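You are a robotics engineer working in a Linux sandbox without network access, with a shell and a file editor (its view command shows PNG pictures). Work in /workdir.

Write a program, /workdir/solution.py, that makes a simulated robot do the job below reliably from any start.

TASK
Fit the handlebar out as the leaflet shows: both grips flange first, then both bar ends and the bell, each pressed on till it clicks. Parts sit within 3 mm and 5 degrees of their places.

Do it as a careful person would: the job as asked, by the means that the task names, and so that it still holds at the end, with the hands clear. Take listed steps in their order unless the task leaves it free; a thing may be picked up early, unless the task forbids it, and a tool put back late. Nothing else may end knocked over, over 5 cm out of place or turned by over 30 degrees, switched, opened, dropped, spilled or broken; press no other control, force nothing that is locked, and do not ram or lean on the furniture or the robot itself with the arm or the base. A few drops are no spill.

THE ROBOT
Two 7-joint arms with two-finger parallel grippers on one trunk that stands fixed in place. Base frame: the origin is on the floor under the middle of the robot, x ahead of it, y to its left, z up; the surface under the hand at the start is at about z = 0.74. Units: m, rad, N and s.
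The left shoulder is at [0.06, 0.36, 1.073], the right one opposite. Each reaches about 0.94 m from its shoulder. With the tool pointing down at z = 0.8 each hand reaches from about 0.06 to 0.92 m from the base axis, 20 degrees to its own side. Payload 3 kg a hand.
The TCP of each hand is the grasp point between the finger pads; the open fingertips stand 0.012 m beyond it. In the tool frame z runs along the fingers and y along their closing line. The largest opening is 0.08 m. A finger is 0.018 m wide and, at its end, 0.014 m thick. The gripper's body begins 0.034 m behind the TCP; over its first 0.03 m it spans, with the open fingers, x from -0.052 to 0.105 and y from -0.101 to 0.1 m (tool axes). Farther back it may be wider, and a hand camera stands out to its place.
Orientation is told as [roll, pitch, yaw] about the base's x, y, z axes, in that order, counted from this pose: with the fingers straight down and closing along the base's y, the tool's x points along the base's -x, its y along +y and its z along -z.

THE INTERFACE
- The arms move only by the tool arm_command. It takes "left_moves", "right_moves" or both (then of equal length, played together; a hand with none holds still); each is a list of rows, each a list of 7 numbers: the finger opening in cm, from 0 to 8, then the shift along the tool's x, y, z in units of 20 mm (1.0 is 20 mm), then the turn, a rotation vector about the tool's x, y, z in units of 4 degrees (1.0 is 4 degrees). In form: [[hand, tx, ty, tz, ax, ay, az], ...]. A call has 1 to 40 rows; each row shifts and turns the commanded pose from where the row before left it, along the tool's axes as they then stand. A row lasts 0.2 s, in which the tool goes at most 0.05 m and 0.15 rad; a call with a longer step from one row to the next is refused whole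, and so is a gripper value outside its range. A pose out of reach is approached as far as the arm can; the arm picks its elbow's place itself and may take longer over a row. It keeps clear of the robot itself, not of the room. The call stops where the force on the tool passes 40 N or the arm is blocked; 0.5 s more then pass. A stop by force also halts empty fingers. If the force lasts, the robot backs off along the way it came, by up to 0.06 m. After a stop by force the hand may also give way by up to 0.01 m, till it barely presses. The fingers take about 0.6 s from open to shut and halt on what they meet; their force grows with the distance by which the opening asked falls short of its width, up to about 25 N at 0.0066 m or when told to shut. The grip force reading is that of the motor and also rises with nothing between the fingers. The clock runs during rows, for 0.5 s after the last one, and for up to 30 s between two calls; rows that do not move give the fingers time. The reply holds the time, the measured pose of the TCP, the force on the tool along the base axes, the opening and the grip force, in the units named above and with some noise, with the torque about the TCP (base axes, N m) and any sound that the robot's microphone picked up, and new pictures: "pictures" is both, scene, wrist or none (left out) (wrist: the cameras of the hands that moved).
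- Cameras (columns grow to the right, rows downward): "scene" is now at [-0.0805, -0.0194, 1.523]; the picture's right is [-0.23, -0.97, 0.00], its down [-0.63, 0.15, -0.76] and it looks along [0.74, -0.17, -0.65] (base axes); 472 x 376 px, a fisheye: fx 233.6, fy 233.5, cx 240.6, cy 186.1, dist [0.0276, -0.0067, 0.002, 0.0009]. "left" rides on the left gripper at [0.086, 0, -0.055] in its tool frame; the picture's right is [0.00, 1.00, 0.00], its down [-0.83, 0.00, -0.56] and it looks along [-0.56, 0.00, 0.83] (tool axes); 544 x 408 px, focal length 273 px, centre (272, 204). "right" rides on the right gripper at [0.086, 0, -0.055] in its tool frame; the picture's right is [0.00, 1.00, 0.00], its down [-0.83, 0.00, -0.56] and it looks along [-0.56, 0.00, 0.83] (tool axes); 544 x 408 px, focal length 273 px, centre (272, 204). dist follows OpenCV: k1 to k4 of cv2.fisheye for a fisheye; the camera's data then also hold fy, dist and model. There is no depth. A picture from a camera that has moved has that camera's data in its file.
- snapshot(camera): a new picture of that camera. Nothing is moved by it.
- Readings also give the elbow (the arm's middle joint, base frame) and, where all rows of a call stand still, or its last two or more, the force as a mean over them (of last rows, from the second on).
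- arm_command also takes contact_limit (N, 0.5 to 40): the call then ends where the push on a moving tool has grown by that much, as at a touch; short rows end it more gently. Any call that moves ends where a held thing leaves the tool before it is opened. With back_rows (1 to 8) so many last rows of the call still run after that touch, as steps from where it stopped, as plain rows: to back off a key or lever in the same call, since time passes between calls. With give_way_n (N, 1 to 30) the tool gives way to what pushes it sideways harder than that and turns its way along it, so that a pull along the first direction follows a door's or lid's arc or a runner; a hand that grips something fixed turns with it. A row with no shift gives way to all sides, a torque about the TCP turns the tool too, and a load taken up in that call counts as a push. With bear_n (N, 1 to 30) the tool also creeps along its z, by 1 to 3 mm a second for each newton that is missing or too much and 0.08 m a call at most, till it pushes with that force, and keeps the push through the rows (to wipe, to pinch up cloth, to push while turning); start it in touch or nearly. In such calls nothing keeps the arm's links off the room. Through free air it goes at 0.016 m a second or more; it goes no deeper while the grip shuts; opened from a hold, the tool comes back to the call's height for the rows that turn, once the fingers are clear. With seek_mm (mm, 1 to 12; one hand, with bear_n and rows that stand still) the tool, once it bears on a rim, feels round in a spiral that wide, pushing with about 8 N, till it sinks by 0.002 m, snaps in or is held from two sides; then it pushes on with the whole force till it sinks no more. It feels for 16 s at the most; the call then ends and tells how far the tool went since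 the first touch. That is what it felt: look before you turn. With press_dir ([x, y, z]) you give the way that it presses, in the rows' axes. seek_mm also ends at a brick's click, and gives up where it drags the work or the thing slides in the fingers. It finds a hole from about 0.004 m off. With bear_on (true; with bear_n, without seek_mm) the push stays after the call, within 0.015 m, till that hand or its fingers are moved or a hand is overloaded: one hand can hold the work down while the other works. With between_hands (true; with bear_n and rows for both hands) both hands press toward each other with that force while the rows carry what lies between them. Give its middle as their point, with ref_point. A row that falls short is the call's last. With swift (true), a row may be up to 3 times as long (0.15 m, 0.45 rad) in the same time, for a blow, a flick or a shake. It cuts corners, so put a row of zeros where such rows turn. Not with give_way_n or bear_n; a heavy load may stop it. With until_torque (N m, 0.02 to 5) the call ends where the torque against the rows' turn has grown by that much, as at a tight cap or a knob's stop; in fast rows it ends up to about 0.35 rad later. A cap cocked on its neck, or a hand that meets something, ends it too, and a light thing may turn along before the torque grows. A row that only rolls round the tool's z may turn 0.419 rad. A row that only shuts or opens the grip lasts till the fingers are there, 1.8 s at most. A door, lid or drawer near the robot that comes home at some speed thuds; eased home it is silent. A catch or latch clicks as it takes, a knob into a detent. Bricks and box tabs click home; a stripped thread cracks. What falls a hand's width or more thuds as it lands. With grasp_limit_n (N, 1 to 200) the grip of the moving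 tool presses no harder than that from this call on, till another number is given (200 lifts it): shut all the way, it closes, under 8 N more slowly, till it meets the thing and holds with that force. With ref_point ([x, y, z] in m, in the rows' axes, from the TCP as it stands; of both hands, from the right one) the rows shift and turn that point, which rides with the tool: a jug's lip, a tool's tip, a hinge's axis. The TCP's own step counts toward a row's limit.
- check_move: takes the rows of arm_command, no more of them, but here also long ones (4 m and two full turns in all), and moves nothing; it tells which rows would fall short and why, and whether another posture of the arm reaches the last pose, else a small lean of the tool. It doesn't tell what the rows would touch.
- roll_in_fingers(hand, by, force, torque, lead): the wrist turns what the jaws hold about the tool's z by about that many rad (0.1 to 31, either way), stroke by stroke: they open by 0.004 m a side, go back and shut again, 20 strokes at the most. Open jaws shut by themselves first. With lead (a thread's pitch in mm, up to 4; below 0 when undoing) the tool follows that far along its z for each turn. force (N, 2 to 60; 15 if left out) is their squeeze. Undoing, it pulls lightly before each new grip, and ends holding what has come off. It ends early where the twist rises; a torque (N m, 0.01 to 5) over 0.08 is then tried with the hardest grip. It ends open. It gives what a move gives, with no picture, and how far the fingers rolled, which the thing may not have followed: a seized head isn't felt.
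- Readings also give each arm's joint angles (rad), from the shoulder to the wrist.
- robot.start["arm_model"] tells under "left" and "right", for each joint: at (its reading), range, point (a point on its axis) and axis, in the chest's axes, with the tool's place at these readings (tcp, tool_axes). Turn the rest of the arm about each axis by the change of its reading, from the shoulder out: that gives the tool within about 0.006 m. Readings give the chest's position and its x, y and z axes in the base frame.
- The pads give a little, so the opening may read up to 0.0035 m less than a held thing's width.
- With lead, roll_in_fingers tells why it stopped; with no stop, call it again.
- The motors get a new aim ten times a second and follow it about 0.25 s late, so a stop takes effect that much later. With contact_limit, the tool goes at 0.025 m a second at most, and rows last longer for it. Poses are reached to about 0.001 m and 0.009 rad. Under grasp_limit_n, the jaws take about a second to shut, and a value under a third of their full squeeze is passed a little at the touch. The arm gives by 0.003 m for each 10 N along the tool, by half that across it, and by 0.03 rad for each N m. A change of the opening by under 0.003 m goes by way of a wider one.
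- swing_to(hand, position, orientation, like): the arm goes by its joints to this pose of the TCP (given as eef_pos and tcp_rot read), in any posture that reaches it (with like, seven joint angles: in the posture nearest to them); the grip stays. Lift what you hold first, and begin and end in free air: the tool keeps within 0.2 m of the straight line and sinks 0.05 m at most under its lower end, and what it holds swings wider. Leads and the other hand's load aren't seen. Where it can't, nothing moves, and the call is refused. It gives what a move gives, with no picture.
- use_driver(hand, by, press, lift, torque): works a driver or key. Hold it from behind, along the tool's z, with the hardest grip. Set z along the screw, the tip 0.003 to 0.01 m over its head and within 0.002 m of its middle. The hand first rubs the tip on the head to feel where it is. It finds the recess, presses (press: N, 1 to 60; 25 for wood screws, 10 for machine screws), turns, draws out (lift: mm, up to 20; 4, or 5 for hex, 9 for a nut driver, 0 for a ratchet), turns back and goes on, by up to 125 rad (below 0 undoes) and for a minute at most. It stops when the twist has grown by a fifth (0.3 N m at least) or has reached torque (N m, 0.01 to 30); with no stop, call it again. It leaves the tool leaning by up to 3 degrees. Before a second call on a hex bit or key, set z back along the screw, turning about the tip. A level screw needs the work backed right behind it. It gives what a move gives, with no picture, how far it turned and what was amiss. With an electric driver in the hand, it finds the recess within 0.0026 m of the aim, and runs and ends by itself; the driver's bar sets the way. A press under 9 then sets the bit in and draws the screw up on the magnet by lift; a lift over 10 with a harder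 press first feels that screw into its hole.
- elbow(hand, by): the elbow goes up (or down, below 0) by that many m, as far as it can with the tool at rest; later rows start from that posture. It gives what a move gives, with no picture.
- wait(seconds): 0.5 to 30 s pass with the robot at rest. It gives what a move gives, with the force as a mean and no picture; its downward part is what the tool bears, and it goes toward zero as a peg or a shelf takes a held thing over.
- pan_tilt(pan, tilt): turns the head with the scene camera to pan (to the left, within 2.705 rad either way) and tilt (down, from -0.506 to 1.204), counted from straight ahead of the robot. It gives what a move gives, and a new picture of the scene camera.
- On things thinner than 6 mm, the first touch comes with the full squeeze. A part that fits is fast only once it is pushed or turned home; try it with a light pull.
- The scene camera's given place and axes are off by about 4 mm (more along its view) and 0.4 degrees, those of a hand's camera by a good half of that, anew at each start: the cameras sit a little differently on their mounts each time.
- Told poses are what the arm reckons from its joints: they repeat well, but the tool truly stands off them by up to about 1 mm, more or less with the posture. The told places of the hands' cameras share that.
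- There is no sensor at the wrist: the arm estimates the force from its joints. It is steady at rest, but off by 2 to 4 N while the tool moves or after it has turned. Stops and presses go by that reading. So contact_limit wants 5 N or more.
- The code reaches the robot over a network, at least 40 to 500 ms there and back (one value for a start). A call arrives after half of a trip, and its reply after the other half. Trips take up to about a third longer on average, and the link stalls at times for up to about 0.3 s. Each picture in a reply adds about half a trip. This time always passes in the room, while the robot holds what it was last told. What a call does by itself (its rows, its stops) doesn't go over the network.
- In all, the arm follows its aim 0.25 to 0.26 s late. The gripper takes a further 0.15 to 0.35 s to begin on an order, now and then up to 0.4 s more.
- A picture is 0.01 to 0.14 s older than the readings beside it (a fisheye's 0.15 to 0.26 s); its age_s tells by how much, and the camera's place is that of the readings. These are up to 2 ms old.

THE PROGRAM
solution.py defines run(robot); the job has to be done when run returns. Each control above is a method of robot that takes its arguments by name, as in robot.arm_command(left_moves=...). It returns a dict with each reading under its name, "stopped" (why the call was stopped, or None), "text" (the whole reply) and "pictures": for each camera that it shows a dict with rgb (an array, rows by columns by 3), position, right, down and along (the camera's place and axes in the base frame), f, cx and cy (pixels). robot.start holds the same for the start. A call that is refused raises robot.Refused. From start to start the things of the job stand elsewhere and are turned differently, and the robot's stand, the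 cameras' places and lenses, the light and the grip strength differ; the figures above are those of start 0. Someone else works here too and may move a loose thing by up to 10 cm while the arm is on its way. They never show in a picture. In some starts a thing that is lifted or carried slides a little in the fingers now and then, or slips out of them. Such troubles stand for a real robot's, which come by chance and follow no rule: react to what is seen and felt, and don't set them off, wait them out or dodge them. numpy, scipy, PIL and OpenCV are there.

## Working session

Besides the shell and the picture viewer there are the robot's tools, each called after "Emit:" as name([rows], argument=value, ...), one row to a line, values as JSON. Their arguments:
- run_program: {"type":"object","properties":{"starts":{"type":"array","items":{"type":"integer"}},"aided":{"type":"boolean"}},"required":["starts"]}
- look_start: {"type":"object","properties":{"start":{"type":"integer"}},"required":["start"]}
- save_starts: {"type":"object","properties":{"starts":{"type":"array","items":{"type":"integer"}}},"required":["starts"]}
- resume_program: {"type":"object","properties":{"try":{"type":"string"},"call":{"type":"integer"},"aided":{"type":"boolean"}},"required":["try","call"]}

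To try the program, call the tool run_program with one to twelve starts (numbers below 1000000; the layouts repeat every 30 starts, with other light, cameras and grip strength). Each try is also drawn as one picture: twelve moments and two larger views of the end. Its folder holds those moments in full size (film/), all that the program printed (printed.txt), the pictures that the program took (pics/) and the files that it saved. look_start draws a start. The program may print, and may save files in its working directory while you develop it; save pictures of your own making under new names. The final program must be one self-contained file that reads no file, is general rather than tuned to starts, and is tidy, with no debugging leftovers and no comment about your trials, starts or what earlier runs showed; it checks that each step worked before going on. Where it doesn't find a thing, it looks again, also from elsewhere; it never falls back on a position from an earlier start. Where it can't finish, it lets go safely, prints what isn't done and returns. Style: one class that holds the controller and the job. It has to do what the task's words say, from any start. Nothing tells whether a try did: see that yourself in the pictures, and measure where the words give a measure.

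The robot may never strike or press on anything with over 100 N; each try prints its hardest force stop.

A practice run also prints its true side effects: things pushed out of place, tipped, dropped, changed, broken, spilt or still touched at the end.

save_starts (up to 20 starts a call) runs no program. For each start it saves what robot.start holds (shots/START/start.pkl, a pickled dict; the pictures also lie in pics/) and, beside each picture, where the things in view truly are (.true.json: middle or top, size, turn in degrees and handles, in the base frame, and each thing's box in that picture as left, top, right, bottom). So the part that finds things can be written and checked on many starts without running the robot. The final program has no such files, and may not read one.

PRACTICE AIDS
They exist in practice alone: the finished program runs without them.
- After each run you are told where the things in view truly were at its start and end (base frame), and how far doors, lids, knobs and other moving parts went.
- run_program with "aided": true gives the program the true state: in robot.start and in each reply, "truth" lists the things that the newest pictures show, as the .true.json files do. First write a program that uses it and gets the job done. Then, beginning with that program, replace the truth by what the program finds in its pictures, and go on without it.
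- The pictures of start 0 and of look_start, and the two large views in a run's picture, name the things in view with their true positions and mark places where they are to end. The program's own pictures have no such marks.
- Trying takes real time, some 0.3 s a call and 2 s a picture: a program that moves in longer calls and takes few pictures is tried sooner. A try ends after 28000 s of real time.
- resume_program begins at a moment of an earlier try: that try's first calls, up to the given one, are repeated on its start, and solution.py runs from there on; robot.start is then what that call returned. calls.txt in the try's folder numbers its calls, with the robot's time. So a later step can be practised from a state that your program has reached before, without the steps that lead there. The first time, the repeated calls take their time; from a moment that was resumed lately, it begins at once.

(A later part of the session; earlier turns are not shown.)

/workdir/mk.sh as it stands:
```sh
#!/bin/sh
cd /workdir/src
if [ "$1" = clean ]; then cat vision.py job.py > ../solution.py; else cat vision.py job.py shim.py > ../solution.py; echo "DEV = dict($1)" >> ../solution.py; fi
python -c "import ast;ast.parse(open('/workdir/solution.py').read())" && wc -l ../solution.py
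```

```bash
cd /workdir; cat src/vision.py
```

```text
"""Fits out a handlebar: both grips, then both bar ends, then the bell, each pressed on till it clicks.

The parts and the bar are bodies of revolution. Their outlines are fitted to the pictures of the hand
cameras, which gives the pose of a part where it lies, its pose in the fingers and the pose of the bar.
"""
import re
from contextlib import suppress
from itertools import product
from types import SimpleNamespace as Record

import cv2
import numpy as np
from scipy.spatial.transform import Rotation

MM = 0.001
DEGREE = np.pi / 180
X, Y, Z = np.eye(3)
DOWN = np.diag([-1.0, 1.0, -1.0])
Setback = RuntimeError  # raised where a step does not work out


# Poses

def unit(v):
    return v / np.maximum(np.linalg.norm(v, axis=-1, keepdims=True), 1e-12)


def turn(vector):
    return Rotation.from_rotvec(vector).as_matrix()


def angle(a, b):
    return np.arccos(np.clip(unit(a) @ unit(b), -1, 1))


def frame(axis, hint=Z):
    """The rotation whose z is axis and whose x is as near to hint as can be."""
    z = unit(axis)
    x = hint - z * (hint @ z)
    x = unit(x if np.linalg.norm(x) > 0.05 else X - z * z[0])
    return np.column_stack([x, np.cross(z, x), z])


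def pose(p, R):
    return Record(p=np.array(p, float), R=np.array(R, float))


def chain(a, b):
    return pose(a.p + a.R @ b.p, a.R @ b.R)


def inverse(a):
    return pose(-a.R.T @ a.p, a.R.T)


def shifted(a, offset):
    return pose(a.p + offset, a.R)


# The kit. Sizes are in mm; a part's z is the way it is pressed on.

def lathe(profile, rims=(), origin=(0, 0, 0), axis=Z):
    """A body of revolution: its profile and the circular edges that show, as (height, radius)."""
    return Record(profile=np.array(profile, float) * MM, rims=np.array(rims, float).reshape(-1, 2) * MM,
                  at=pose(np.array(origin) * MM, frame(axis)))


def ring(start, end, radius):
    return lathe([(start, radius), (end, radius)], list(product((start, end), (radius, 11.14))), axis=Y)


def hsv(image):
    return cv2.cvtColor(image / 255, cv2.COLOR_RGB2HSV).transpose(2, 0, 1)


def orange(image):
    hue, saturation, value = hsv(image)
    return np.float32((hue > 5) & (hue < 28) & (saturation > 0.62) & (value > 0.15))


def brass(image):
    hue, saturation, value = hsv(image)
    return np.float32((hue > 30) & (hue < 60) & (saturation > 0.6) & (value > 0.15))


def black(image):
    return -1.5 * np.log(np.clip(image.max(2), 35, 130) / 130)


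def white(image):
    _, saturation, value = hsv(image)
    return np.clip(4 * (value - 0.35), 0, 1) * (saturation < 0.33)


def slate(image):
    _, saturation, value = hsv(image)
    return np.float32((saturation < 0.25) & (value < 0.55))


BAR = [lathe([(-211.7, 11.14), (211.7, 11.14)], list(product((-211.7, 211.7), (11.14, 8.9))), axis=Y),
       ring(-92.1, -87.5, 14.19), ring(87.5, 92.1, 14.19), ring(-23.9, 23.9, 16.15), ring(48.2, 64, 13.24),
       lathe([(8, 8.9), (17.3, 8.9), (17.3, 4.05), (26.8, 4.05)], [(17.3, 8.9), (17.3, 4.05), (26.8, 4.05)],
             origin=(0, 56.1, 0)),
       lathe([(-85, 14.9), (-12, 14.9)])]
TABLE_HEIGHT = 0.74
BAR_HEIGHT = 125 * MM  # over the board
STEM = 110 * MM  # from the bar down to where it rocks in its socket
SOCKET_HEIGHT = 20 * MM
# The board, and the socket and the cradles on it: x and y from the bar's foot, and the three sizes.
BOARD = (-60, 0, 320, 880, 12)
FIXTURES = [(0, 0, 57, 57, 41), (-140, 170, 31, 84, 12), (-140, -170, 31, 84, 12), (-140, 320, 31, 26, 12),
            (-140, -320, 31, 26, 12)]

# tilt: the degrees of its z from straight up once it is on the bar. force: the most it is pressed on with, in N.
# holds: where along its z a part is gripped to be fitted; spare_holds also serve to lay it down anew.
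# rests: how it can lie on a level surface, as (degrees of its z from straight up, height of its origin).
# marks: circles on its surface, as (height, radius, whether they are of the part's colour).
GRIP = Record(
    name='grip', colour=orange, length=120 * MM, width=31.7 * MM, middle=0.0, tip=60 * MM, travel=120 * MM,
    tilt=90, force=15, holds=(0, -15, 15, -30, 30), spare_holds=(-45, 45),
    rests=[(88, 17.9), (0, 60), (180, 60)],
    marks=[(-40, 15.85, True), (0, 15.85, True), (40, 15.85, True)],
    model=[lathe([(-59.95, 15.85), (55.9, 15.85), (55.9, 19.85), (59.95, 19.85)],
                 [(-59.95, 15.85), (-59.95, 11.1), (55.9, 19.85), (59.95, 19.85)])])
BAR_END = Record(
    name='bar end', colour=black, length=31 * MM, width=31.4 * MM, middle=0.0, tip=18 * MM, travel=18 * MM,
    tilt=90, force=24, holds=(-10.5,), spare_holds=(-6, -2, 1),
    rests=[(90, 15.7), (117, 13.9), (0, 13.2), (180, 18)], marks=[],
    model=[lathe([(-13.15, 13.78), (-11.1, 15.69), (0, 15.69), (0, 8.52), (16.55, 8.52), (18.02, 7.04)],
                 [(-13.15, 13.78), (-11.1, 15.69), (0, 15.69), (16.55, 8.52), (18.02, 7.04)])])
BELL = Record(
    name='bell', colour=brass, length=40 * MM, width=39.8 * MM, middle=-18 * MM, tip=0.0, travel=9.5 * MM,
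    tilt=180, force=15, holds=(-14, -17), spare_holds=(-10, -6),
    rests=[(180, 0), (150, 8.5), (106, 16.2), (90, 19.9), (60, 27), (25, 32), (0, 34)],
    marks=[(-30.5, 11.4, True), (-24.7, 17.7, True), (-14, 19.92, True), (-0.5, 8, False), (-0.5, 13, False)],
    model=[lathe([(-34.2, 3), (-33.2, 3), (-32.2, 7.5), (-30.5, 11.4), (-27.9, 15), (-24.7, 17.7), (-21.1, 19.4),
                  (-17.5, 19.92), (-10.6, 19.92), (-10.6, 17.1), (-0.5, 17.1)],
                 [(-34.2, 3), (-10.6, 19.92), (-0.5, 17.1), (-0.5, 4.4)])])


# Outlines of models, and what hides them

def cones(model, at):
    """A model as rows of cone sections: base, axis, length and the two radii."""
    rows = []
    for piece in model:
        here = chain(at, piece.at)
        axis = here.R[:, 2]
        rows += [[*(here.p + s0 * axis), *axis, s1 - s0, r0, r1]
                 for (s0, r0), (s1, r1) in zip(piece.profile[:-1], piece.profile[1:]) if s1 > s0]
    return np.array(rows)


def finger_cones(tool, gap):
    """The fingers as cones that block the hand camera's sight."""
    rows, y = [], gap / 2 / MM
    for side, (a, b, radius) in product((-1, 1), (((0, y - 1, 1.5), (0, y + 17, 1.5), 13),
                                                  ((0, y + 11, -4), (0, y + 26, -30), 13),
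                                                  ((0, y + 8, -36), (0, y + 40, -36), 16))):
        a, b = (tool.p + tool.R @ (np.array(v) * [MM, side * MM, MM]) for v in (a, b))
        rows.append([*a, *unit(b - a), np.linalg.norm(b - a), radius * MM, radius * MM])
    return np.array(rows)


def hidden(points, eye, solids, margin=0.15 * MM):
    """For each point, whether the line from it to the eye passes through one of the cones."""
    base, axis, length, r0, r1 = solids[:, :3], solids[:, 3:6], *solids[:, 6:].T
    q, d = points[:, None] - base, (eye - points)[:, None]
    s, ds = (q * axis).sum(2), (d * axis).sum(2)
    ds = np.where(abs(ds) < 1e-9, 1e-9, ds)
    ends = np.sort([-s / ds, (length - s) / ds], axis=0)
    t0 = np.maximum(ends[0], 3 * margin / np.linalg.norm(d, axis=2))
    t1 = np.minimum(ends[1], 1)
    slope = (r1 - r0) / length
    r, dr = r0 - margin + slope * s, slope * ds
    a = (d * d).sum(2) - ds ** 2 - dr ** 2
    b = (q * d).sum(2) - s * ds - r * dr
    c = (q * q).sum(2) - s ** 2 - r ** 2
    deepest = np.clip(-b / np.maximum(a, 1e-12), t0, t1)
    least = np.min([(a * t + 2 * b) * t + c for t in (t0, t1, deepest)], axis=0)
    return ((t1 > t0) & (least < 0)).any(1)


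def outline(model, at, eye, spacing):
    """Points on the rims and the silhouette of a model, and their tangents."""
    found = []
    for piece in model:
        here = chain(at, piece.at)
        e = here.R.T @ (eye - here.p)
        rise, flare = np.diff(piece.profile, axis=0).T
        s, r = piece.profile[:-1].T
        # A strip of the surface faces the eye within this angle of the eye's bearing.
        facing = np.arccos(np.clip((r * rise + flare * (e[2] - s))
                                   / np.maximum(np.hypot(e[0], e[1]) * rise, 1e-12), -1, 1))
        runs = [(rim, rim, 0, np.pi) for rim in piece.rims]
        runs += [(a, b, limb, limb) for a, b, limb in zip(piece.profile, piece.profile[1:], facing) if 0 < limb < np.pi]
        runs += [(corner, corner, one, other) for corner, one, other in zip(piece.profile[1:], facing, facing[1:])
                 if one != other and not (piece.rims == corner).all(1).any()]
        for (a, b, first, last), side in product(runs, (-1, 1)):
            count = round((np.linalg.norm(b - a) + a[1] * abs(last - first)) / spacing)
            t = (np.arange(count)[:, None] + 0.5) / max(count, 1)
            around = np.arctan2(e[1], e[0]) + side * (first + t * (last - first))
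            out = np.cos(around) * X + np.sin(around) * Y
            height, radius = np.hsplit(a + t * (b - a), 2)
            tangents = out @ [Y, -X, 0 * Z] if first != last else unit((b - a)[0] * Z + (b - a)[1] * out)
            found.append((here.p + (radius * out + height * Z) @ here.R.T, tangents @ here.R.T))
    return [np.concatenate(column) for column in zip(*found)]


def pad_edges(gap):
    """Points on the finger pads' edges in the tool frame, their tangents and outward directions."""
    rows = []
    for side in (-1, 1):
        back, shank = side * (gap / 2 / MM + 9.44), side * (gap / 2 / MM + 8.15)
        rows += [((9.1, back, -3.8), (9.1, back, 7.5), (0, side, 0)),
                 ((6.1, shank, -5.8), (-5.9, shank, -5.8), (0, side, 0)),
                 ((9.1, back - 2 * side, 9.5), (9.1, back - 7 * side, 9.5), (0, 0, 1)),
                 ((-7.9, back - side, -5.8), (-7.9, back - 6 * side, -5.8), (-1, 0, 0))]
    a, b, out = np.repeat(np.array(rows), 12, axis=0).transpose(1, 0, 2)
    t = np.tile(np.linspace(0, 1, 12), len(rows))[:, None]
    return (a + t * (b - a)) * MM, unit(b - a), out


# Pictures. A view holds an image, its camera and the cones that block its sight.

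WIDE = (8, 6, 4, 3, 2, 1.5, 1.5)  # how many pixels far edges are sought, round by round
NARROW = (3, 3, 2, 2, 1.5, 1.5)
FIXED = (1e-6, 1e-5)  # the spread of a pose that is only to be scored


def behind(view, model, at):
    """The view with a model in the way."""
    return Record(**{**vars(view), 'blocks': np.vstack([view.blocks, cones(model, at)])})


def project(view, points):
    q = (points - view.camera.p) @ view.camera.R
    return view.centre + view.f * q[..., :2] / np.maximum(q[..., 2:], 1e-3)


def in_picture(view, pixels):
    return ((pixels > 3) & (pixels < np.array(view.image.shape[1::-1]) - 4)).all(-1)


def sample(image, pixels):
    return cv2.remap(image, np.float32(pixels), None, cv2.INTER_LINEAR, borderMode=cv2.BORDER_REPLICATE)


def normals(view, points, tangents):
    return unit((project(view, points + 1e-4 * tangents) - project(view, points))[:, ::-1] * [1, -1])


def seen_outline(model, at, view, spacing):
    """The outline points that the view can see, and their normals in the picture."""
    points, tangents = outline(model, at, view.camera.p, spacing)
    keep = in_picture(view, project(view, points))
    keep[keep] = ~hidden(points[keep], view.camera.p, np.vstack([cones(model, at), view.blocks]))
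    return points[keep], normals(view, points[keep], tangents[keep])


def nearest_edges(image, pixels, n, reach):
    """Along each normal, the offset in pixels to the best colour edge within reach, and its contrast."""
    offsets = np.arange(-reach - 1.5, reach + 1.6, 0.5)
    line = pixels[:, None] + offsets[:, None] * n[:, None]
    beside = (n[:, ::-1] * [1, -1])[:, None]
    profile = sum(sample(image, line + k * beside) for k in (-1, 0, 1)) / 3
    jump = np.sqrt(((profile[:, 4:] - profile[:, :-4]) ** 2).mean(2))
    offsets = offsets[3:-3]
    left, middle, right = jump[:, :-2], jump[:, 1:-1], jump[:, 2:]
    merit = np.sqrt(middle) * ((middle >= left) & (middle > right)) * np.exp(-0.5 * (offsets / reach) ** 2)
    best = np.arange(len(n)), merit.argmax(1)
    fine = 0.25 * (right[best] - left[best]) / np.maximum(2 * middle[best] - left[best] - right[best], 1e-6)
    offset = offsets[best[1]] + np.clip(fine, -0.25, 0.25)
    edge = pixels[:, None] + offset[:, None, None] * n[:, None]
    askew = np.sqrt(((sample(image, edge + beside) - sample(image, edge - beside)) ** 2).mean((1, 2)))
    return offset, middle[best] * (merit[best] > 0) * (askew < 0.6 * middle[best] + 2)


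def jacobian(view, points, n, pivot):
    """How far the points move along their normals, in pixels, for a shift and a turn about the pivot."""
    q = (points - view.camera.p) @ view.camera.R
    slope = np.column_stack([n, -(n * q[:, :2]).sum(1) / q[:, 2]]) * view.f / q[:, 2:] @ view.camera.R.T
    return np.hstack([slope, np.cross(points - pivot, slope)])


def robust_step(J, miss, weight, spread, drift, scale):
    """The shift and turn that best undo the misses, heedless of outliers and held back by the spread."""
    prior, step = np.diag(np.repeat(spread, 3) ** -2.0), np.zeros(6)
    for widen in (4, 2, 1.4, 1, 1):
        w = weight / (1 + ((miss - J @ step) / (scale * widen)) ** 2) ** 2 / (2 * scale) ** 2
        step = np.linalg.solve(J.T * w @ J + prior, J.T @ (w * miss) - prior @ drift)
    return step


def nudged(at, step):
    return pose(at.p + step[:3], turn(step[3:]) @ at.R)


def calibrate(view, tool, gap):
    """Moves the view's camera to where the open finger pads show it to be; gives the share of edges that agree."""
    points, tangents, out = (v @ tool.R.T for v in pad_edges(gap))
    points = points + tool.p
    pixels, n = project(view, points), normals(view, points, tangents)
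    n *= np.sign(((project(view, points + MM * out) - pixels) * n).sum(1))[:, None]
    shifts = np.mgrid[-30:31, -30:31].reshape(2, -1, 1).transpose(1, 2, 0)
    shade = np.log(view.image.mean(2) + 10)
    for pad in np.split(np.arange(len(points)), 2):
        moved = pixels[pad] + shifts
        contrast = sample(shade, moved + 2 * n[pad]) - sample(shade, moved - 2 * n[pad])
        pixels[pad] += shifts[np.clip(contrast, -1, 0.6).mean(1).argmax()]
    drift = np.zeros(6)
    for reach in (3, 3, 2, 1.5):
        offset, contrast = nearest_edges(view.image, pixels, n, reach)
        miss = ((pixels - project(view, points)) * n).sum(1) + offset
        step = robust_step(-jacobian(view, points, n, view.camera.p), miss, np.clip(contrast / 30, 0, 1),
                           (2.5 * MM, 0.004), drift, max(0.4, np.median(abs(miss)) / 2))
        drift += step
        view.camera = nudged(view.camera, step)
        pixels = project(view, points)
    return np.mean(abs(miss) < 0.8)


def matches(model, at, view, reach):
    """For the outline of a model: its jacobian, and the offset and contrast of the picture's edges near it."""
    pixel = np.linalg.norm(at.p - view.camera.p) / view.f
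    points, n = seen_outline(model, at, view, np.clip(3 * pixel, MM, 3 * MM))
    if not len(points):
        return np.zeros((0, 6)), np.zeros(0), np.zeros(0)
    offset, contrast = nearest_edges(view.image, project(view, points), n, reach)
    depth = (points - view.camera.p) @ view.camera.R[:, 2]
    beyond = points + n @ view.camera.R.T[:2] * ((offset + 2 * np.sign(offset)) * depth / view.f)[:, None]
    own = ~hidden(beyond, view.camera.p, view.blocks)
    return jacobian(view, points, n, at.p)[own], offset[own], contrast[own]


def refine(model, guess, views, spread=(0.02, 0.5), reaches=WIDE):
    """The pose near guess whose outline lies on the views' edges, with the share that does as its score."""
    at, drift = pose(guess.p, guess.R), np.zeros(6)
    for reach in reaches:
        J, miss, contrast = map(np.concatenate, zip(*(matches(model, at, view, reach) for view in views)))
        if len(miss) < 20:
            return Record(p=guess.p, R=guess.R, score=0.0)
        step = robust_step(J, miss, np.clip(contrast / 12, 0, 1) ** 2, spread, drift, max(0.5, reach / 3))
        drift += step
        at = nudged(at, step)
    at.score = np.mean((abs(miss - J @ step) < 0.8) * np.clip(contrast / 6, 0, 1))
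    return at


def best_fit(model, guesses, views, spread):
    return max((refine(model, guess, views, spread, reaches) for guess, reaches in product(guesses, (WIDE, NARROW))),
               key=lambda fit: fit.score)


def colour_match(part, at, view):
    """1 where the part's marks have the colours they should in the view, down to 0 where none has."""
    if not part.marks:
        return 1.0
    around = np.arange(16) * np.pi / 8
    points = at.p + MM * np.array([(radius * np.cos(a), radius * np.sin(a), height)
                                   for height, radius, _ in part.marks for a in around]) @ at.R.T
    right = (part.colour(sample(view.image, project(view, points)[None]))[0] > 0.5) == np.repeat(
        [mark[2] for mark in part.marks], len(around))
    seen = ~hidden(points, view.camera.p, np.vstack([cones(part.model, at), view.blocks]))
    return min((right[seen].sum() + 1) / (0.6 * seen.sum() + 1), 1)


def locate(model, guesses, view, radius, grain, plane=(X, Y), spread=(0.01, 0.3), judge=lambda at: 1):
    """Slides each guess about in a plane over the picture's edges, refines the likeliest and gives the best."""
    steps = np.arange(-(radius // grain), radius // grain + 1) * grain
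    shifts = np.array(list(product(steps, steps))) @ np.array(plane)
    width = max(1.0, 0.7 * grain * view.f / np.linalg.norm(guesses[0].p - view.camera.p))
    image = cv2.GaussianBlur(view.image, (0, 0), width / 2)
    ranked = []
    for guess in guesses:
        points, n = seen_outline(model, guess, view, 2 * grain)
        if len(points) >= 10:
            pixels = project(view, points + shifts[:, None])
            contrast = abs(sample(image, pixels + width * n) - sample(image, pixels - width * n)).mean(2)
            merit = (contrast / (contrast + 15)).mean(1)
            best = shifted(guess, shifts[merit.argmax()])
            ranked.append((merit.max() * judge(best), best))
    ranked.sort(key=lambda entry: -entry[0])
    reaches = np.maximum(np.array([3, 2, 1.5, 1, 0.5, 0, 0]) * width, 1.5).round(1)
    fits = [refine(model, guess, [view], spread, reaches) for _, guess in ranked[:6]]
    for fit in fits:
        fit.score *= judge(fit)
    return max(fits, key=lambda fit: fit.score, default=Record(p=guesses[0].p, R=guesses[0].R, score=0.0))


def blobs(view, colour, height, size):
    """Places on a level plane where the view shows a patch of that colour and size; those on the board first."""
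    cell = 2.5 * MM
    x, y = np.mgrid[0.15:1.1:cell, -0.9:0.9:cell]
    points = np.dstack([x, y, np.full_like(x, height)])
    pixels = project(view, points)
    plan = cv2.morphologyEx(sample(colour(view.image), pixels), cv2.MORPH_TOPHAT, np.ones((35, 35)))
    plan = cv2.GaussianBlur(plan * in_picture(view, pixels), (0, 0), size / 4 / cell)
    peaks = (plan == cv2.dilate(plan, np.ones((15, 15)))) & (plan > 0.06)
    board = cv2.blur(sample(slate(view.image), pixels), (61, 61))
    points = points[peaks][np.argsort(-(plan * (board + 0.1))[peaks])]
    return points[~hidden(points, view.camera.p, view.blocks)]


def locate_lying(part, guesses, view, radius, grain):
    """Locates a loose part and tries it end for end as well. A doubt goes to the way it usually lies."""
    def judge(at):
        usual = abs(angle(at.R[:, 2], Z) / DEGREE - part.rests[0][0]) < 10
        return colour_match(part, at, view) * (1 if usual else 0.92)

    fit = locate(part.model, guesses, view, radius, grain, judge=judge)
    axis = fit.R[:, 2]
    reverse = pose(fit.p + 2 * part.middle * axis, frame(-axis))
    return max(fit, locate(part.model, [reverse], view, 6 * MM, 1.5 * MM, judge=judge), key=lambda at: at.score)


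def overlap(a, b):
    """Whether two located parts take up the same room."""
    cores = [at.p + (at.part.middle + np.linspace(-0.5, 0.5, 12)[:, None] * (at.part.length - at.part.width))
             * at.R[:, 2] for at in (a, b)]
    return np.linalg.norm(cores[0][:, None] - cores[1], axis=2).min() < 0.38 * (a.part.width + b.part.width)


def confirms(a, b):
    """Whether two fits from different views agree well enough to make up for a low score."""
    return overlap(a, b) and angle(a.R[:, 2], b.R[:, 2]) < 10 * DEGREE and a.score + b.score > 1.15


def resting_poses(part, place, floor):
    """The ways a part can lie on the floor with its middle over a place."""
    poses = []
    for tilt, height in part.rests:
        count = 1 + int(2 * np.pi * np.sin(tilt * DEGREE) * part.length / (12 * MM))
        for yaw in np.arange(count) * 2 * np.pi / count:
            R = turn(yaw * Z) @ turn(tilt * DEGREE * Y)
            poses.append(pose([*(place - part.middle * R[:, 2])[:2], floor + height * MM], R))
    return poses
```

```bash
cd /workdir; cat src/shim.py; cat dev/sum.sh; cat dev/endcheck.py; cat dev/ed.py
```

```text
# ---- development shim
import pickle, time, traceback, sys
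np.set_printoptions(precision=1, suppress=True, linewidth=220)
_print = print
_log = open('log.txt', 'w')
def log(*a): _print(*a, file=_log, flush=True)
def print(*a): _print(*[str(x)[:110] for x in a]); log('>>', *a)
def fmt(a):
    z = a.R[:, 2]
    return f"{a.p*1000} t{angle(z,Z)/DEGREE:.1f} y{np.arctan2(z[1],z[0])/DEGREE:.1f}" + (f" s{a.score:.2f}" if hasattr(a, 'score') else '')
class Spy:
    def __init__(s, robot): s._r = robot; s.start = robot.start; s.Refused = robot.Refused; s.n = 0; s.truth = robot.start.get('truth', [])
    def __getattr__(s, k):
        f = getattr(s._r, k)
        def call(**a):
            if k == 'arm_command' and 'grip' in DEV: a['grasp_limit_n'] = DEV['grip']
            r = f(**a); s.n += 1
            if r.get('pictures'): s.truth = r.get('truth', [])
            if k == 'check_move':
                if 'short' in r['text']: log(f'#{s.n} check', r['text'][:150])
                return r
            hs = [h for h in ('left', 'right') if h + '_moves' in a or a.get('hand') == h]
            ex = [l for l in r['text'].split('\n') if not l.startswith(('left_', 'right_', 'chest', 'head ', 'time_s', 'pictures', 'left joints allow', 'right joints allow', 'stops so far'))]
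            for h in hs:
                log(f"#{s.n} t{r['time_s']:.0f} {h[0]} n{len(a.get(h+'_moves',[]))}{' L%g'%a['contact_limit'] if 'contact_limit' in a else ''}{' pic' if r.get('pictures') else ''}", np.array(r[h + '_eef_pos']) * 1000, np.degrees(r[h + '_tcp_rot']), 'F', r[h + '_wrist_force'], f"g{r[h+'_finger_gap']*1000:.1f}", (r['stopped'] or '').replace("the force on the tool changed by as much as was asked; the commanded pose now lies on the row's line, as far along as the tool got", 'TOUCH'), [e for e in ex if not e.startswith('stopped')] or '')
            return r
        return call
def traced(name, show):
    f = getattr(Fitter, name)
    def g(self, *a, **k):
        t = time.process_time()
        try: r = f(self, *a, **k)
        except Setback as e:
            if not hasattr(e, 'told'): e.told = 1; log(f'  !! {name}: {e}')
            raise
        m = show(self, r, *a)
        if m is not None: log(f'  = {name} ({time.process_time()-t:.1f}s)', m)
        return r
    setattr(Fitter, name, g)
def tr(self, *names):
    return ' | '.join(f"{t['name'].split()[-1]} {np.array(t['centre'])*1000} t{t['tilt']}" for t in self.robot.truth if any(n in t['name'] for n in names))
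def keep(self, v, hand):
    pickle.dump(dict(rgb=v.image.astype(np.uint8), camera=v.camera, f=v.f, centre=v.centre, tool=v.tool, gap=self.gap(hand), hand=hand.name, bar=self.bar, held=hand.held if hand.part else None,
                     part=hand.part and hand.part.name, done=[p.done for p in self.sites], floor=self.floor, truth=self.robot.truth), open(f'v{self.robot.n:03d}.pkl', 'wb'))
traced('view', lambda s, r, hand: keep(s, r, hand))
traced('find_bar', lambda s, r, *a: r and f'{s.bar.p*1000} {Rotation.from_matrix(s.bar.R).as_rotvec(degrees=True)} s{s.bar.score:.2f}')
traced('see_bar', lambda s, r, *a: f'{s.bar.p*1000} {Rotation.from_matrix(s.bar.R).as_rotvec(degrees=True)} s{s.bar.score:.2f} T {tr(s,"silver")}')
traced('survey', lambda s, r, *a: '; '.join(f'{t.part.name} {fmt(t)}' for t in s.loose))
traced('sightings', lambda s, r, part, v: f'{part.name}: ' + '; '.join(fmt(t) for t in r) + ' T ' + tr(s, part.name))
traced('find', lambda s, r, *a: fmt(r))
traced('plan', lambda s, r, *a: r and f'{r.hand.name} held {fmt(r.held)} cost {r.cost:.2f} grasp {fmt(r.grasp)} yaw {heading(r.hand.side,r.grasp)[0]/DEGREE:.0f} ' + (f'tool {fmt(r.tool)} yaw {heading(r.hand.side,r.tool)[0]/DEGREE:.0f}' if r.tool else 'RELAY'))
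traced('lay_tool', lambda s, r, h: f'{fmt(r)} part {fmt(chain(r, h.held))}')
traced('see_held', lambda s, r, hand, v: f'{fmt(hand.held)} s{_last[0].score:.2f} world {fmt(chain(v.tool,hand.held))} T {tr(s,hand.part.name)}')
traced('inspect', lambda s, r, p: f'{p.name} done={p.done} ' + (f'{fmt(r)} off {fmt(chain(inverse(chain(s.bar,p.seat)),r))}' if r else 'none') + ' T ' + tr(s, p.part.name))
traced('press', lambda s, r, h, p: f'{p.name} stays={r} fast={p.fast} clicked={s.clicked} grip={s.reading[h.name+"_finger_force"]}')
traced('approach', lambda s, r, t, *a: fmt(t))
traced('has_slid', lambda s, r, h: f'{r} {fmt(h.held)}')
traced('take', lambda s, r, *a: fmt(r.hand.held))
traced('lay_down', lambda s, r, *a: '')
_refine, _last = refine, [None]
def refine(*a, **k):
    _last[0] = _refine(*a, **k); return _last[0]
_move = Fitter.move
def move(self, hand, *goals, **k):
    if goals and self.bar and not hand.docked and 'contact_limit' not in k:
        path = [step for a, b in zip((hand.aim,) + goals, goals) for step in route(hand.side, a, b, 0.015)]
        pts = surface(self.assembly(), self.bar)
        room = [clearance(t, max(self.gap(hand), hand.opening), pts, 0) for t in path]
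        if hand.part: room = [min(r, np.linalg.norm((surface(hand.part.model, chain(t, hand.held))[::3, None] - pts[::2]), axis=2).min()) if abs(t.p[0] - self.bar.p[0]) < 0.1 else r for r, t in zip(room, path)]
        if min(room) < 3 * MM and len(room) > 1: log(f'  NEAR {min(room)*1000:.1f} at {int(np.argmin(room))}/{len(room)}', sys._getframe(1).f_code.co_name, sys._getframe(2).f_code.co_name)
    if k.get('stride') == 0.015 and k.get('pictures') and hand.part:
        place = next(p for p in self.sites if not p.done)
        place.drops = getattr(place, 'drops', 0) + 1
        path = [step for a, b in zip((hand.aim,) + goals, goals) for step in route(hand.side, a, b, 0.015)]
        log(f'  carry {len(goals)} corners {len(path)} rows')
        if place.drops <= DEV.get('drop', {}).get(place.part.name, 0):
            rng = np.random.default_rng(int(abs(hand.aim.p).sum() * 1e6))
            n = int(rng.uniform(0.2, 0.95) * min(len(path), 38))
            rows = self.rows(hand, path[:n + 2])
            for r in rows[hand.name + '_moves'][max(n - 2, 0):]: r[0] = 8
            log('  DROP'); self.reading = self.robot.arm_command(**rows); hand.aim = path[:n + 2][-1]
            self.set_fingers(hand, 0.0)
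    return _move(self, hand, *goals, **k)
Fitter.move = move
_lu = Fitter.line_up
def line_up(self, hand, place, tool):
    _lu(self, hand, place, tool)
    if place.name in DEV.get('stuck', ()) and not hasattr(place, 'was'):
        place.was = hand.stuck = True; raise Setback('made stuck')
Fitter.line_up = line_up
def run(robot):
    F = Fitter(Spy(robot))
    for p in F.sites[:DEV.get('done', 0)]: p.done = p.fast = True
    F.run()
#!/bin/sh
for r in /workdir/runs/$1_*; do echo "== $(basename $r)"; grep -E "^>>|stopped|thud|short|fast=False|NEAR|done=False|RELAY|none T" $r/log.txt | grep -v "n2[78] L10.*TOUCH" | cut -c1-${2:-170}; done
import sys,glob,json,os,cv2,numpy as np,itertools
rows=[]
for d in sorted(glob.glob(f'/workdir/runs/{sys.argv[1]}_*')):
    pics=sorted(glob.glob(d+'/pics/*.png'))[3:]
    J=[(p,json.load(open(p[:-4]+'.json'))) for p in pics]
    left=[(p,j) for p,j in J if p.endswith('left.png') and j['along'][1]<-0.4 and 0.96<j['position'][2]<1.02]
    # the last pair of left views taken from beyond the bar's left end
    ymax=max(j['position'][1] for p,j in left if j['position'][0]>0.55)
    last=[p for p,j in left if j['position'][1]>ymax-0.04 and j['position'][0]>0.55][-1]
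    a=cv2.resize(cv2.imread(last),(300,225),interpolation=cv2.INTER_AREA)
    f=cv2.imread(sorted(glob.glob(d+'/film/*.png'))[-1]); h=cv2.cvtColor(f,cv2.COLOR_BGR2HSV)
    m=((h[...,0]>3)&(h[...,0]<13)&(h[...,1]>175)&(h[...,2]>90)).astype(np.float32)
    s=cv2.blur(m,(61,9)); y,x=np.unravel_index(s.argmax(),s.shape)
    near=m[max(y-20,0):y+20,max(x-70,0):x+70]; ys,xs=np.nonzero(near); x=int(xs.mean())+max(x-70,0)
    b=cv2.resize(cv2.getRectSubPix(f,(210,140),(float(x),float(y+20))),(338,225),interpolation=cv2.INTER_CUBIC)
    t=np.hstack([a,b]); cv2.putText(t,d.split('start')[-1]+' '+os.path.basename(last)[:3],(4,16),0,0.55,(0,255,255),2); rows.append(t)
while len(rows)%2: rows.append(rows[0]*0)
cv2.imwrite('/workdir/tmp/end.png',np.vstack([np.hstack(rows[i:i+2]) for i in range(0,len(rows),2)]))
class Ed:
    def __init__(s,f): s.f='/workdir/src/'+f; s.t=open(s.f).read()
    def rep(s,a,b):
        assert s.t.count(a)==1,(s.t.count(a),a); s.t=s.t.replace(a,b)
    def span(s,start,end,new):
        a=s.t.index(start); b=s.t.index(end,a); s.t=s.t[:a]+new+s.t[b:]
    def save(s): open(s.f,'w').write(s.t)
v,j=Ed('vision.py'),Ed('job.py')
```

```bash
cd /workdir; ./mk.sh "grip=13"
```

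```text
1316 ../solution.py
```

Emit:
run_program(starts=[320,152,151,140], aided=true)

```text
start 320: the program ran to its end; ended at 430 s after 214 calls; force stops 0; side effects: none; picture: runs/040_start320/film.png
truly, at the start (base frame, m): orange handlebar grip middle [0.586, 0.2, 0.775], turned -76.0 degrees; black bar end middle [0.586, 0.347, 0.775], turned -90.0 degrees; orange handlebar grip middle [0.586, -0.14, 0.775], turned -104.0 degrees; black bar end middle [0.586, -0.287, 0.775], turned -90.0 degrees; brass bell middle [0.61, 0.09, 0.768], turned -20.0 degrees; silver handlebar middle [0.726, 0.03, 0.828], turned -90.0 degrees
truly, at the end (base frame, m): orange handlebar grip middle [0.726, 0.182, 0.877], turned 179.0 degrees; orange handlebar grip middle [0.726, -0.122, 0.877], turned 0.0 degrees; black bar end middle [0.726, -0.18, 0.877], turned 8.0 degrees; brass bell middle [0.726, 0.086, 0.911], turned -47.0 degrees
All five parts are on.

start 152: the program ran to its end; ended at 355 s after 160 calls; force stops 0; side effects: none; picture: runs/040_start152/film.png
truly, at the start (base frame, m): orange handlebar grip middle [0.586, 0.2, 0.775], turned -76.0 degrees; black bar end middle [0.586, 0.347, 0.775], turned -90.0 degrees; orange handlebar grip middle [0.586, -0.14, 0.775], turned -104.0 degrees; black bar end middle [0.586, -0.287, 0.775], turned -90.0 degrees; brass bell middle [0.602, 0.068, 0.768], turned 84.0 degrees; silver handlebar middle [0.726, 0.03, 0.828], turned -90.0 degrees
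truly, at the end (base frame, m): orange handlebar grip middle [0.726, 0.182, 0.877], turned 169.0 degrees; orange handlebar grip middle [0.726, -0.122, 0.877], turned 172.0 degrees; black bar end middle [0.726, -0.181, 0.877], turned 89.0 degrees; brass bell middle [0.726, 0.086, 0.911], turned 134.0 degrees
bell: the bell does not lie where it did
All five parts are on.

start 151: the program ran to its end; ended at 317 s after 149 calls; force stops 0; side effects: none; picture: runs/040_start151/film.png
truly, at the start (base frame, m): orange handlebar grip middle [0.486, 0.2, 0.775], turned -73.0 degrees; black bar end middle [0.486, 0.348, 0.775], turned -90.0 degrees; orange handlebar grip middle [0.486, -0.14, 0.775], turned -106.0 degrees; black bar end middle [0.486, -0.287, 0.775], turned -90.0 degrees; brass bell middle [0.566, 0.339, 0.768], turned 174.0 degrees; silver handlebar middle [0.626, 0.03, 0.828], turned -90.0 degrees; handlebar kit board middle [0.566, 0.03, 0.766], turned -90.0 degrees; handlebar leaflet middle [0.966, -0.045, 0.873], turned -77.0 degrees
truly, at the end (base frame, m): orange handlebar grip middle [0.625, 0.182, 0.877], turned 169.0 degrees; orange handlebar grip middle [0.627, -0.122, 0.877], turned 1.0 degrees; black bar end middle [0.627, -0.179, 0.877], turned 7.0 degrees; brass bell middle [0.626, 0.086, 0.911], turned 148.0 degrees; grease pot middle [0.726, -0.505, 0.762], turned -100.0 degrees; white axle bolt pack middle [0.546, 0.7, 0.751], turned -86.0 degrees
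All five parts are on.

start 140: the program ran to its end; ended at 555 s after 287 calls; force stops 0; side effects: none; picture: runs/040_start140/film.png
truly, at the start (base frame, m): orange handlebar grip middle [0.586, 0.2, 0.775], turned -76.0 degrees; black bar end middle [0.586, 0.348, 0.775], turned -90.0 degrees; orange handlebar grip middle [0.586, -0.14, 0.775], turned -104.0 degrees; black bar end middle [0.586, -0.287, 0.775], turned -90.0 degrees; brass bell middle [0.61, 0.09, 0.768], turned -20.0 degrees; silver handlebar middle [0.726, 0.03, 0.828], turned -90.0 degrees; handlebar kit board middle [0.666, 0.03, 0.766], turned -90.0 degrees
truly, at the end (base frame, m): orange handlebar grip middle [0.726, 0.182, 0.877], turned 17.0 degrees; orange handlebar grip middle [0.727, -0.122, 0.877], turned 180.0 degrees; black bar end middle [0.727, -0.18, 0.877], turned 96.0 degrees; brass bell middle [0.726, 0.086, 0.911], turned -49.0 degrees
left bar end: the bar end is not seen clearly in the fingers
All five parts are on.
```

```bash
cd /workdir; grep -E "= (press|inspect)|^>>" runs/040_start320/log.txt runs/040_start140/log.txt runs/040_start152/log.txt | cut -c1-260 | sed 's#runs/040_##; s#/log.txt##'
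```

```text
start320:  = press (0.0s) left grip stays=True fast=True clicked=True grip=13.2
start320:  = inspect (2.0s) left grip done=True [726.  183.6 875.9] t89.8 y-90.0 s0.75 off [-1.7  0.2  0.9] t0.6 y1.5 T grip [726. 183. 876.] t91 | grip [ 586. -140.  775.] t90
start320:  = press (0.0s) right grip stays=True fast=True clicked=True grip=13.5
start320:  = inspect (2.3s) right grip done=True [ 726.1 -121.6  877.1] t90.4 y89.8 s0.78 off [0.2 0.3 0.6] t0.3 y-151.2 T grip [726. 182. 877.] t90 | grip [ 726. -122.  877.] t90
start320:  = press (0.0s) left bar end stays=True fast=False clicked=False grip=11.9
start320:  = inspect (2.6s) left bar end done=False [726.4 245.9 876.7] t88.3 y-90.1 s0.78 off [-0.7 -0.1 -2.6] t1.9 y-1.4 T end [727. 243. 877.] t92 | end [ 586. -287.  776.] t89
start320:  = press (0.0s) left bar end stays=True fast=True clicked=True grip=11.5
start320:  = inspect (2.6s) left bar end done=True [727.9 242.9 877.1] t88.4 y-90.0 s0.76 off [-0.6 -0.1  0.5] t1.9 y-12.2 T end [728. 240. 877.] t92 | end [ 586. -288.  776.] t89
start320:  = press (0.0s) right bar end stays=True fast=False clicked=False grip=12.1
start320:  = inspect (2.8s) right bar end done=False [ 725.8 -186.5  877. ] t88.3 y89.6 s0.73 off [-0.5 -0.  -2.8] t1.9 y4.0 T end [726. 240. 877.] t91 | end [ 726. -184.  877.] t92
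start320:  = press (0.0s) right bar end stays=True fast=False clicked=False grip=12.2
start320:  = inspect (2.9s) right bar end done=False [ 724.5 -185.2  877.7] t92.3 y89.5 s0.72 off [ 0.3  0.1 -2.1] t2.1 y179.9 T end [728. 240. 877.] t91 | end [ 725. -183.  877.] t88
start320:  = press (0.0s) right bar end stays=True fast=True clicked=True grip=12.5
start320:  = inspect (2.7s) right bar end done=True [ 725.5 -183.   877.3] t89.0 y89.3 s0.58 off [-0.4 -0.1  0.5] t1.3 y19.1 T end [727. 240. 877.] t91 | end [ 726. -180.  877.] t91
start320:  = press (0.0s) bell stays=True fast=True clicked=True grip=11.5
start320:  = inspect (4.8s) bell done=True [725.9  86.4 895.1] t179.7 y159.3 s0.76 off [-0.1  0.8 -0.2] t0.4 y144.2 T bell [726.  86. 911.] t0
start320:>> All five parts are on.
start140:  = press (0.0s) left grip stays=True fast=True clicked=True grip=13.7
start140:  = inspect (2.0s) left grip done=True [727.4 181.6 876.7] t90.0 y-90.8 s0.79 off [-1.1 -0.3  0.5] t0.3 y43.3 T grip [728. 182. 877.] t90 | grip [ 586. -140.  775.] t90
start140:  = press (0.0s) right grip stays=False fast=False clicked=False grip=12.6
start140:  = press (0.0s) right grip stays=True fast=True clicked=True grip=13.2
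start140:  = inspect (2.2s) right grip done=True [ 723.7 -121.5  876.9] t90.2 y89.1 s0.76 off [-0.8  0.1 -0.7] t0.3 y-27.6 T grip [728. 182. 877.] t90 | grip [ 724. -122.  877.] t90
start140:  = press (0.0s) left bar end stays=True fast=False clicked=False grip=12.6
start140:  = inspect (2.6s) left bar end done=False [726.3 245.5 876.4] t88.0 y-91.0 s0.70 off [-0.6 -0.3 -2.7] t2.1 y24.1 T end [727. 244. 877.] t92 | end [ 586. -287.  775.] t90
start140:  = press (0.0s) left bar end stays=False fast=False clicked=False grip=12.4
start140:>> left bar end: the bar end is not seen clearly in the fingers
start140:  = inspect (0.6s) left bar end done=False none T end [566.  23. 768.] t90 | end [ 586. -288.  775.] t90
start140:  = press (0.0s) left bar end stays=True fast=False clicked=False grip=13.1
start140:  = inspect (2.6s) left bar end done=False [725.7 244.9 876.2] t87.9 y-90.0 s0.68 off [-0.6 -0.1 -2.6] t2.1 y-1.6 T end [726. 243. 877.] t92 | end [ 586. -288.  775.] t90
start140:  = press (0.0s) left bar end stays=True fast=True clicked=True grip=12.9
start140:  = inspect (2.6s) left bar end done=True [724.9 241.3 876.5] t87.9 y-89.7 s0.73 off [-0.6 -0.1  0.9] t1.9 y-3.6 T end [725. 239. 877.] t92 | end [ 586. -288.  775.] t90
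start140:  = press (0.0s) right bar end stays=True fast=False clicked=False grip=12.7
start140:  = inspect (2.7s) right bar end done=False [ 725.1 -186.3  876. ] t87.9 y90.7 s0.75 off [-0.5  0.3 -2.7] t2.3 y-26.8 T end [727. 239. 877.] t92 | end [ 725. -184.  877.] t92
start140:  = press (0.0s) right bar end stays=True fast=True clicked=True grip=13.5
start140:  = inspect (2.8s) right bar end done=True [ 725.3 -182.8  876.2] t88.3 y90.8 s0.77 off [-0.3  0.2  0.7] t2.0 y-33.4 T end [727. 240. 877.] t91 | end [ 726. -180.  877.] t92
start140:  = press (0.0s) bell stays=True fast=True clicked=True grip=13.1
start140:  = inspect (4.8s) bell done=True [725.6  85.5 895.4] t179.4 y-58.2 s0.75 off [ 0.1  0.8 -0.2] t0.6 y48.8 T bell [726.  86. 911.] t0
start140:>> All five parts are on.
start152:  = press (0.0s) left grip stays=True fast=True clicked=True grip=14.3
start152:  = inspect (2.0s) left grip done=True [726.7 182.5 875.7] t89.7 y-90.6 s0.79 off [-1.2  0.7  0.5] t0.6 y-27.1 T grip [727. 183. 876.] t90 | grip [ 586. -140.  775.] t90
start152:  = press (0.0s) right grip stays=True fast=True clicked=True grip=13.6
start152:  = inspect (2.3s) right grip done=True [ 726.1 -121.9  877.1] t89.7 y90.0 s0.79 off [0.3 0.2 0.6] t0.3 y-140.9 T grip [726. 182. 877.] t90 | grip [ 726. -122.  877.] t90
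start152:  = press (0.0s) left bar end stays=True fast=True clicked=True grip=12.8
start152:  = inspect (2.5s) left bar end done=True [727.  242.9 876.6] t88.5 y-89.4 s0.53 off [-0.3 -0.3  0. ] t1.8 y-29.6 T end [727. 240. 877.] t92 | end [ 586. -287.  776.] t89
start152:  = press (0.0s) right bar end stays=True fast=True clicked=True grip=13.2
start152:  = inspect (2.8s) right bar end done=True [ 726.5 -183.4  876.5] t87.7 y89.8 s0.76 off [-0.5  0.1  0. ] t2.0 y3.2 T end [726. 240. 877.] t92 | end [ 726. -181.  877.] t92
start152:>> bell: the bell does not lie where it did
start152:  = press (0.0s) bell stays=True fast=True clicked=True grip=13.4
start152:  = inspect (4.9s) bell done=True [725.6  85.9 894.9] t179.3 y153.4 s0.62 off [-0.5  0.4 -0.2] t0.2 y-164.5 T bell [726.  86. 911.] t0
start152:>> All five parts are on.
```

```bash
cd /workdir; n=$(grep -n "left bar end stays=False" runs/040_start140/log.txt | cut -d: -f1); sed -n "$((n-42)),$((n+14))p" runs/040_start140/log.txt | cut -c1-190
```

```text
#91 t198 l n3 L10 [727.9 258.6 879.7] [  0.1  -0.6 -91. ] F [0.0, 3.5, 0.7] g30.4  
#92 t199 l n3 [728.3 257.3 879.4] [  0.1  -0.6 -91. ] F [0.4, 6.0, 1.6] g30.4  
#93 t200 l n3 [728.4 256.8 879.9] [  0.1  -0.6 -90.9] F [0.0, 8.0, 2.0] g30.4  
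#94 t202 l n3 [728.2 255.4 880. ] [  0.1  -0.5 -90.9] F [0.3, 12.1, 3.3] g30.4  
#95 t203 l n3 [728.  254.8 880.2] [  0.1  -0.5 -90.8] F [-0.8, 14.6, 3.1] g30.8  
#96 t204 l n3 [727.9 252.2 880. ] [  0.   -0.4 -90.8] F [-0.9, 15.4, 3.1] g30.8  
#97 t205 l n3 [728.2 250.3 879.8] [  0.   -0.4 -90.8] F [-2.0, 15.4, 2.8] g30.8  
#98 t206 l n3 [727.5 247.8 880.2] [  0.   -0.4 -90.8] F [-1.5, 15.6, 2.2] g30.8  
#99 t208 l n3 [727.5 245.7 880. ] [ -0.1  -0.4 -90.8] F [-1.6, 14.7, 3.1] g30.8  
#100 t209 l n3 [727.7 243.4 879.8] [ -0.1  -0.4 -90.8] F [-1.9, 13.9, 1.3] g30.8  
#101 t210 l n3 [727.7 240.4 879.6] [ -0.1  -0.4 -90.8] F [-4.1, 13.6, 1.3] g30.8  
  = press (0.0s) left bar end stays=True fast=False clicked=False grip=12.6
#102 t211 l n1 [727.1 240.3 879.2] [  0.   -0.4 -91.2] F [-1.1, 3.4, 1.0] g30.8  
#103 t213 l n4 [727.  238.9 878.3] [  0.   -0.4 -91.2] F [-0.7, 0.4, 0.8] g50.7  
#104 t214 l n4 [727.3 239.4 918.2] [  0.   -0.4 -91.2] F [-2.9, 0.9, -0.3] g50.7  
#105 t217 l n9 pic [781.8 181.5 924. ] [  0.    0.  -90.3] F [-1.2, 0.1, 0.3] g50.7  
#106 t218 l n5 pic [671.7 181.9 923.9] [  0.    0.  -90.3] F [0.0, 0.2, -1.2] g50.7  
  = see_bar (2.0s) [725.4  29.6 877.6] [-0.1 -0.  -0.1] s0.84 T handlebar [726.  30. 828.] t0
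  = inspect (2.6s) left bar end done=False [726.3 245.5 876.4] t88.0 y-91.0 s0.70 off [-0.6 -0.3 -2.7] t2.1 y24.1 T end [727. 244. 877.] t92 | end [ 586. -287.  775.] t90
  = plan (0.2s) left held [-10.5   0.    3. ] t90.0 y180.0 cost 1.28 grasp [726.5 256.1 879.1] t178.0 y-91.0 yaw -91 tool [726.  253.3 880. ] t179.9 y-90.1 yaw -90
#108 t224 l n9 pic [726.4 256.3 922.8] [  0.1  -1.9 -91.1] F [-0.1, 0.3, 0.9] g79.6  
  = approach (0.7s) [726.5 245.1 876.8] t87.5 y-91.2 s0.70
#109 t226 l n3 [725.8 255.8 909.4] [ -0.3  -2.5 -91.5] F [0.1, -1.5, -0.3] g52.6  
#110 t228 l n8 L8 [725.9 253.9 878.1] [ -0.2  -2.5 -91.5] F [-0.6, 1.5, 1.0] g43.7  
#111 t229 l n1 pic [726.1 254.1 877.9] [ -0.2  -2.5 -91.5] F [-0.5, 1.3, 1.3] g43.7  
#112 t230 l n1 [726.1 254.1 878. ] [ -0.2  -2.5 -91.5] F [-0.4, 1.4, 1.4] g43.7  
#113 t230 l n1 [726.6 255.6 878.8] [ -0.2  -2.5 -91.5] F [-1.0, 1.7, 0.9] g43.7  
#114 t233 l n4 [726.5 255.5 878.8] [  0.2  -2.3 -91.6] F [-0.8, 2.2, 0.9] g30.4  
  = take (0.8s) [-10.2   0.1   2.4] t90.0 y179.4
#115 t233 l n1 L10 [726.  256.1 878.4] [  0.2  -2.3 -91.5] F [-0.3, -2.2, 0.3] g30.4  
#116 t235 l n3 [726.3 255.8 878.9] [  0.2  -2.2 -91.5] F [0.1, 2.6, 0.9] g30.4  
#117 t236 l n3 [727.2 255.1 879.9] [  0.   -2.2 -91.3] F [-0.4, 5.2, 2.0] g30.4  
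#118 t237 l n3 [727.4 255.  880.3] [ -0.1  -2.1 -91.3] F [-0.7, 8.7, 3.5] g30.4  
#119 t238 l n3 [727.1 254.2 880.5] [ -0.1  -2.1 -91.1] F [-2.0, 11.7, 5.1] g30.4  
#120 t240 l n3 [727.6 252.4 880.9] [ -0.1  -2.1 -91.1] F [-1.3, 12.8, 5.0] g30.4  
#121 t241 l n3 [727.5 249.9 880.4] [ -0.1  -2.1 -91.1] F [-2.5, 13.2, 4.3] g30.8  
#122 t242 l n3 [727.  247.8 880.7] [ -0.1  -2.1 -91.1] F [-2.4, 13.0, 4.7] g30.8  
#123 t243 l n3 [726.8 245.4 880.3] [ -0.2  -2.1 -91.1] F [-2.5, 12.5, 3.8] g30.8  
#124 t244 l n3 [726.7 243.4 880.2] [ -0.3  -2.1 -91.1] F [-2.7, 12.5, 3.4] g30.8  
#125 t246 l n3 [726.3 241.1 879.9] [ -0.3  -2.1 -91.1] F [-1.6, 12.5, 3.4] g30.8  
#126 t247 l n3 [726.4 237.8 879.4] [ -0.2  -2.1 -91.1] F [-0.9, 12.7, 2.7] g30.8  
#127 t250 l n13 L12 [725.2 277.9 877.6] [ -0.2  -2.3 -91.4] F [0.1, 0.2, -2.7] g30.4  
  = press (0.0s) left bar end stays=False fast=False clicked=False grip=12.4
#128 t253 l n11 pic [778.5 181.4 925.6] [  0.    0.  -90.4] F [-1.3, -0.7, -0.9] g30.4  
  !! see_held: the bar end is not seen clearly in the fingers
>> left bar end: the bar end is not seen clearly in the fingers
#129 t254 l n3 pic [779.  180.4 950.4] [  0.1   0.  -90.4] F [-1.0, 1.3, 0.7] g30.4  
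  !! see_held: the bar end is not seen clearly in the fingers
  = lay_tool (0.1s) [575.2  29.5 770.5] t180.0 y0.0 part [585.4  29.7 768.1] t90.0 y0.4
#131 t260 l n19 [572.5  27.9 798.9] [ 0.1  0.  -0.8] F [0.1, 2.0, -2.7] g30.4  
#132 t264 l n18 L6 [572.2  28.2 767. ] [ 0.1  0.1 -0.4] F [0.7, -0.4, 2.3] g30.4 stopped in row 18 (left hand): TOUCH 
#133 t265 l n1 L6 [572.2  28.2 767. ] [ 0.1  0.1 -0.4] F [0.1, 0.0, 0.7] g30.4  
  = lay_down (0.4s) 
#134 t266 l n1 [569.3  27.7 766.8] [ 0.1  0.  -0.4] F [-0.1, 1.0, -0.7] g30.4  
#135 t267 l n4 [569.2  27.6 766.8] [ 0.1  0.1 -0.9] F [0.4, 0.8, -0.5] g50.7  
#136 t269 l n4 [569.6  27.7 806.9] [ 0.1  0.  -0.9] F [0.7, -0.7, -0.6] g50.7  
#137 t274 l n22 pic [778.8 180.9 924.5] [ -0.1   0.2 -90.2] F [-2.8, -2.0, 1.5] g50.7  
```

```bash
cd /workdir; awk 'length>120' src/job.py src/vision.py; ./mk.sh clean; cp solution.py tmp/final_041.py; cp -r src tmp/src_041; md5sum solution.py; grep -nE "open\(|pickle|truth|DEV|log\(" solution.py; grep -n "^class \|print(" solution.py; python -m pyflakes solution.py 2>&1 | head
```

```text
1219 ../solution.py
87ead153b9a06490d0a2d17784052b5a  solution.py
87:    return -1.5 * np.log(np.clip(image.max(2), 35, 130) / 130)
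306:    shade = np.log(view.image.mean(2) + 10)
610:class Fitter:
1188:                print(f'{name}: {setback}')
1215:        print('Not done: ' + ', '.join(undone) if undone else 'All five parts are on.')
python3.13: No module named pyflakes
```

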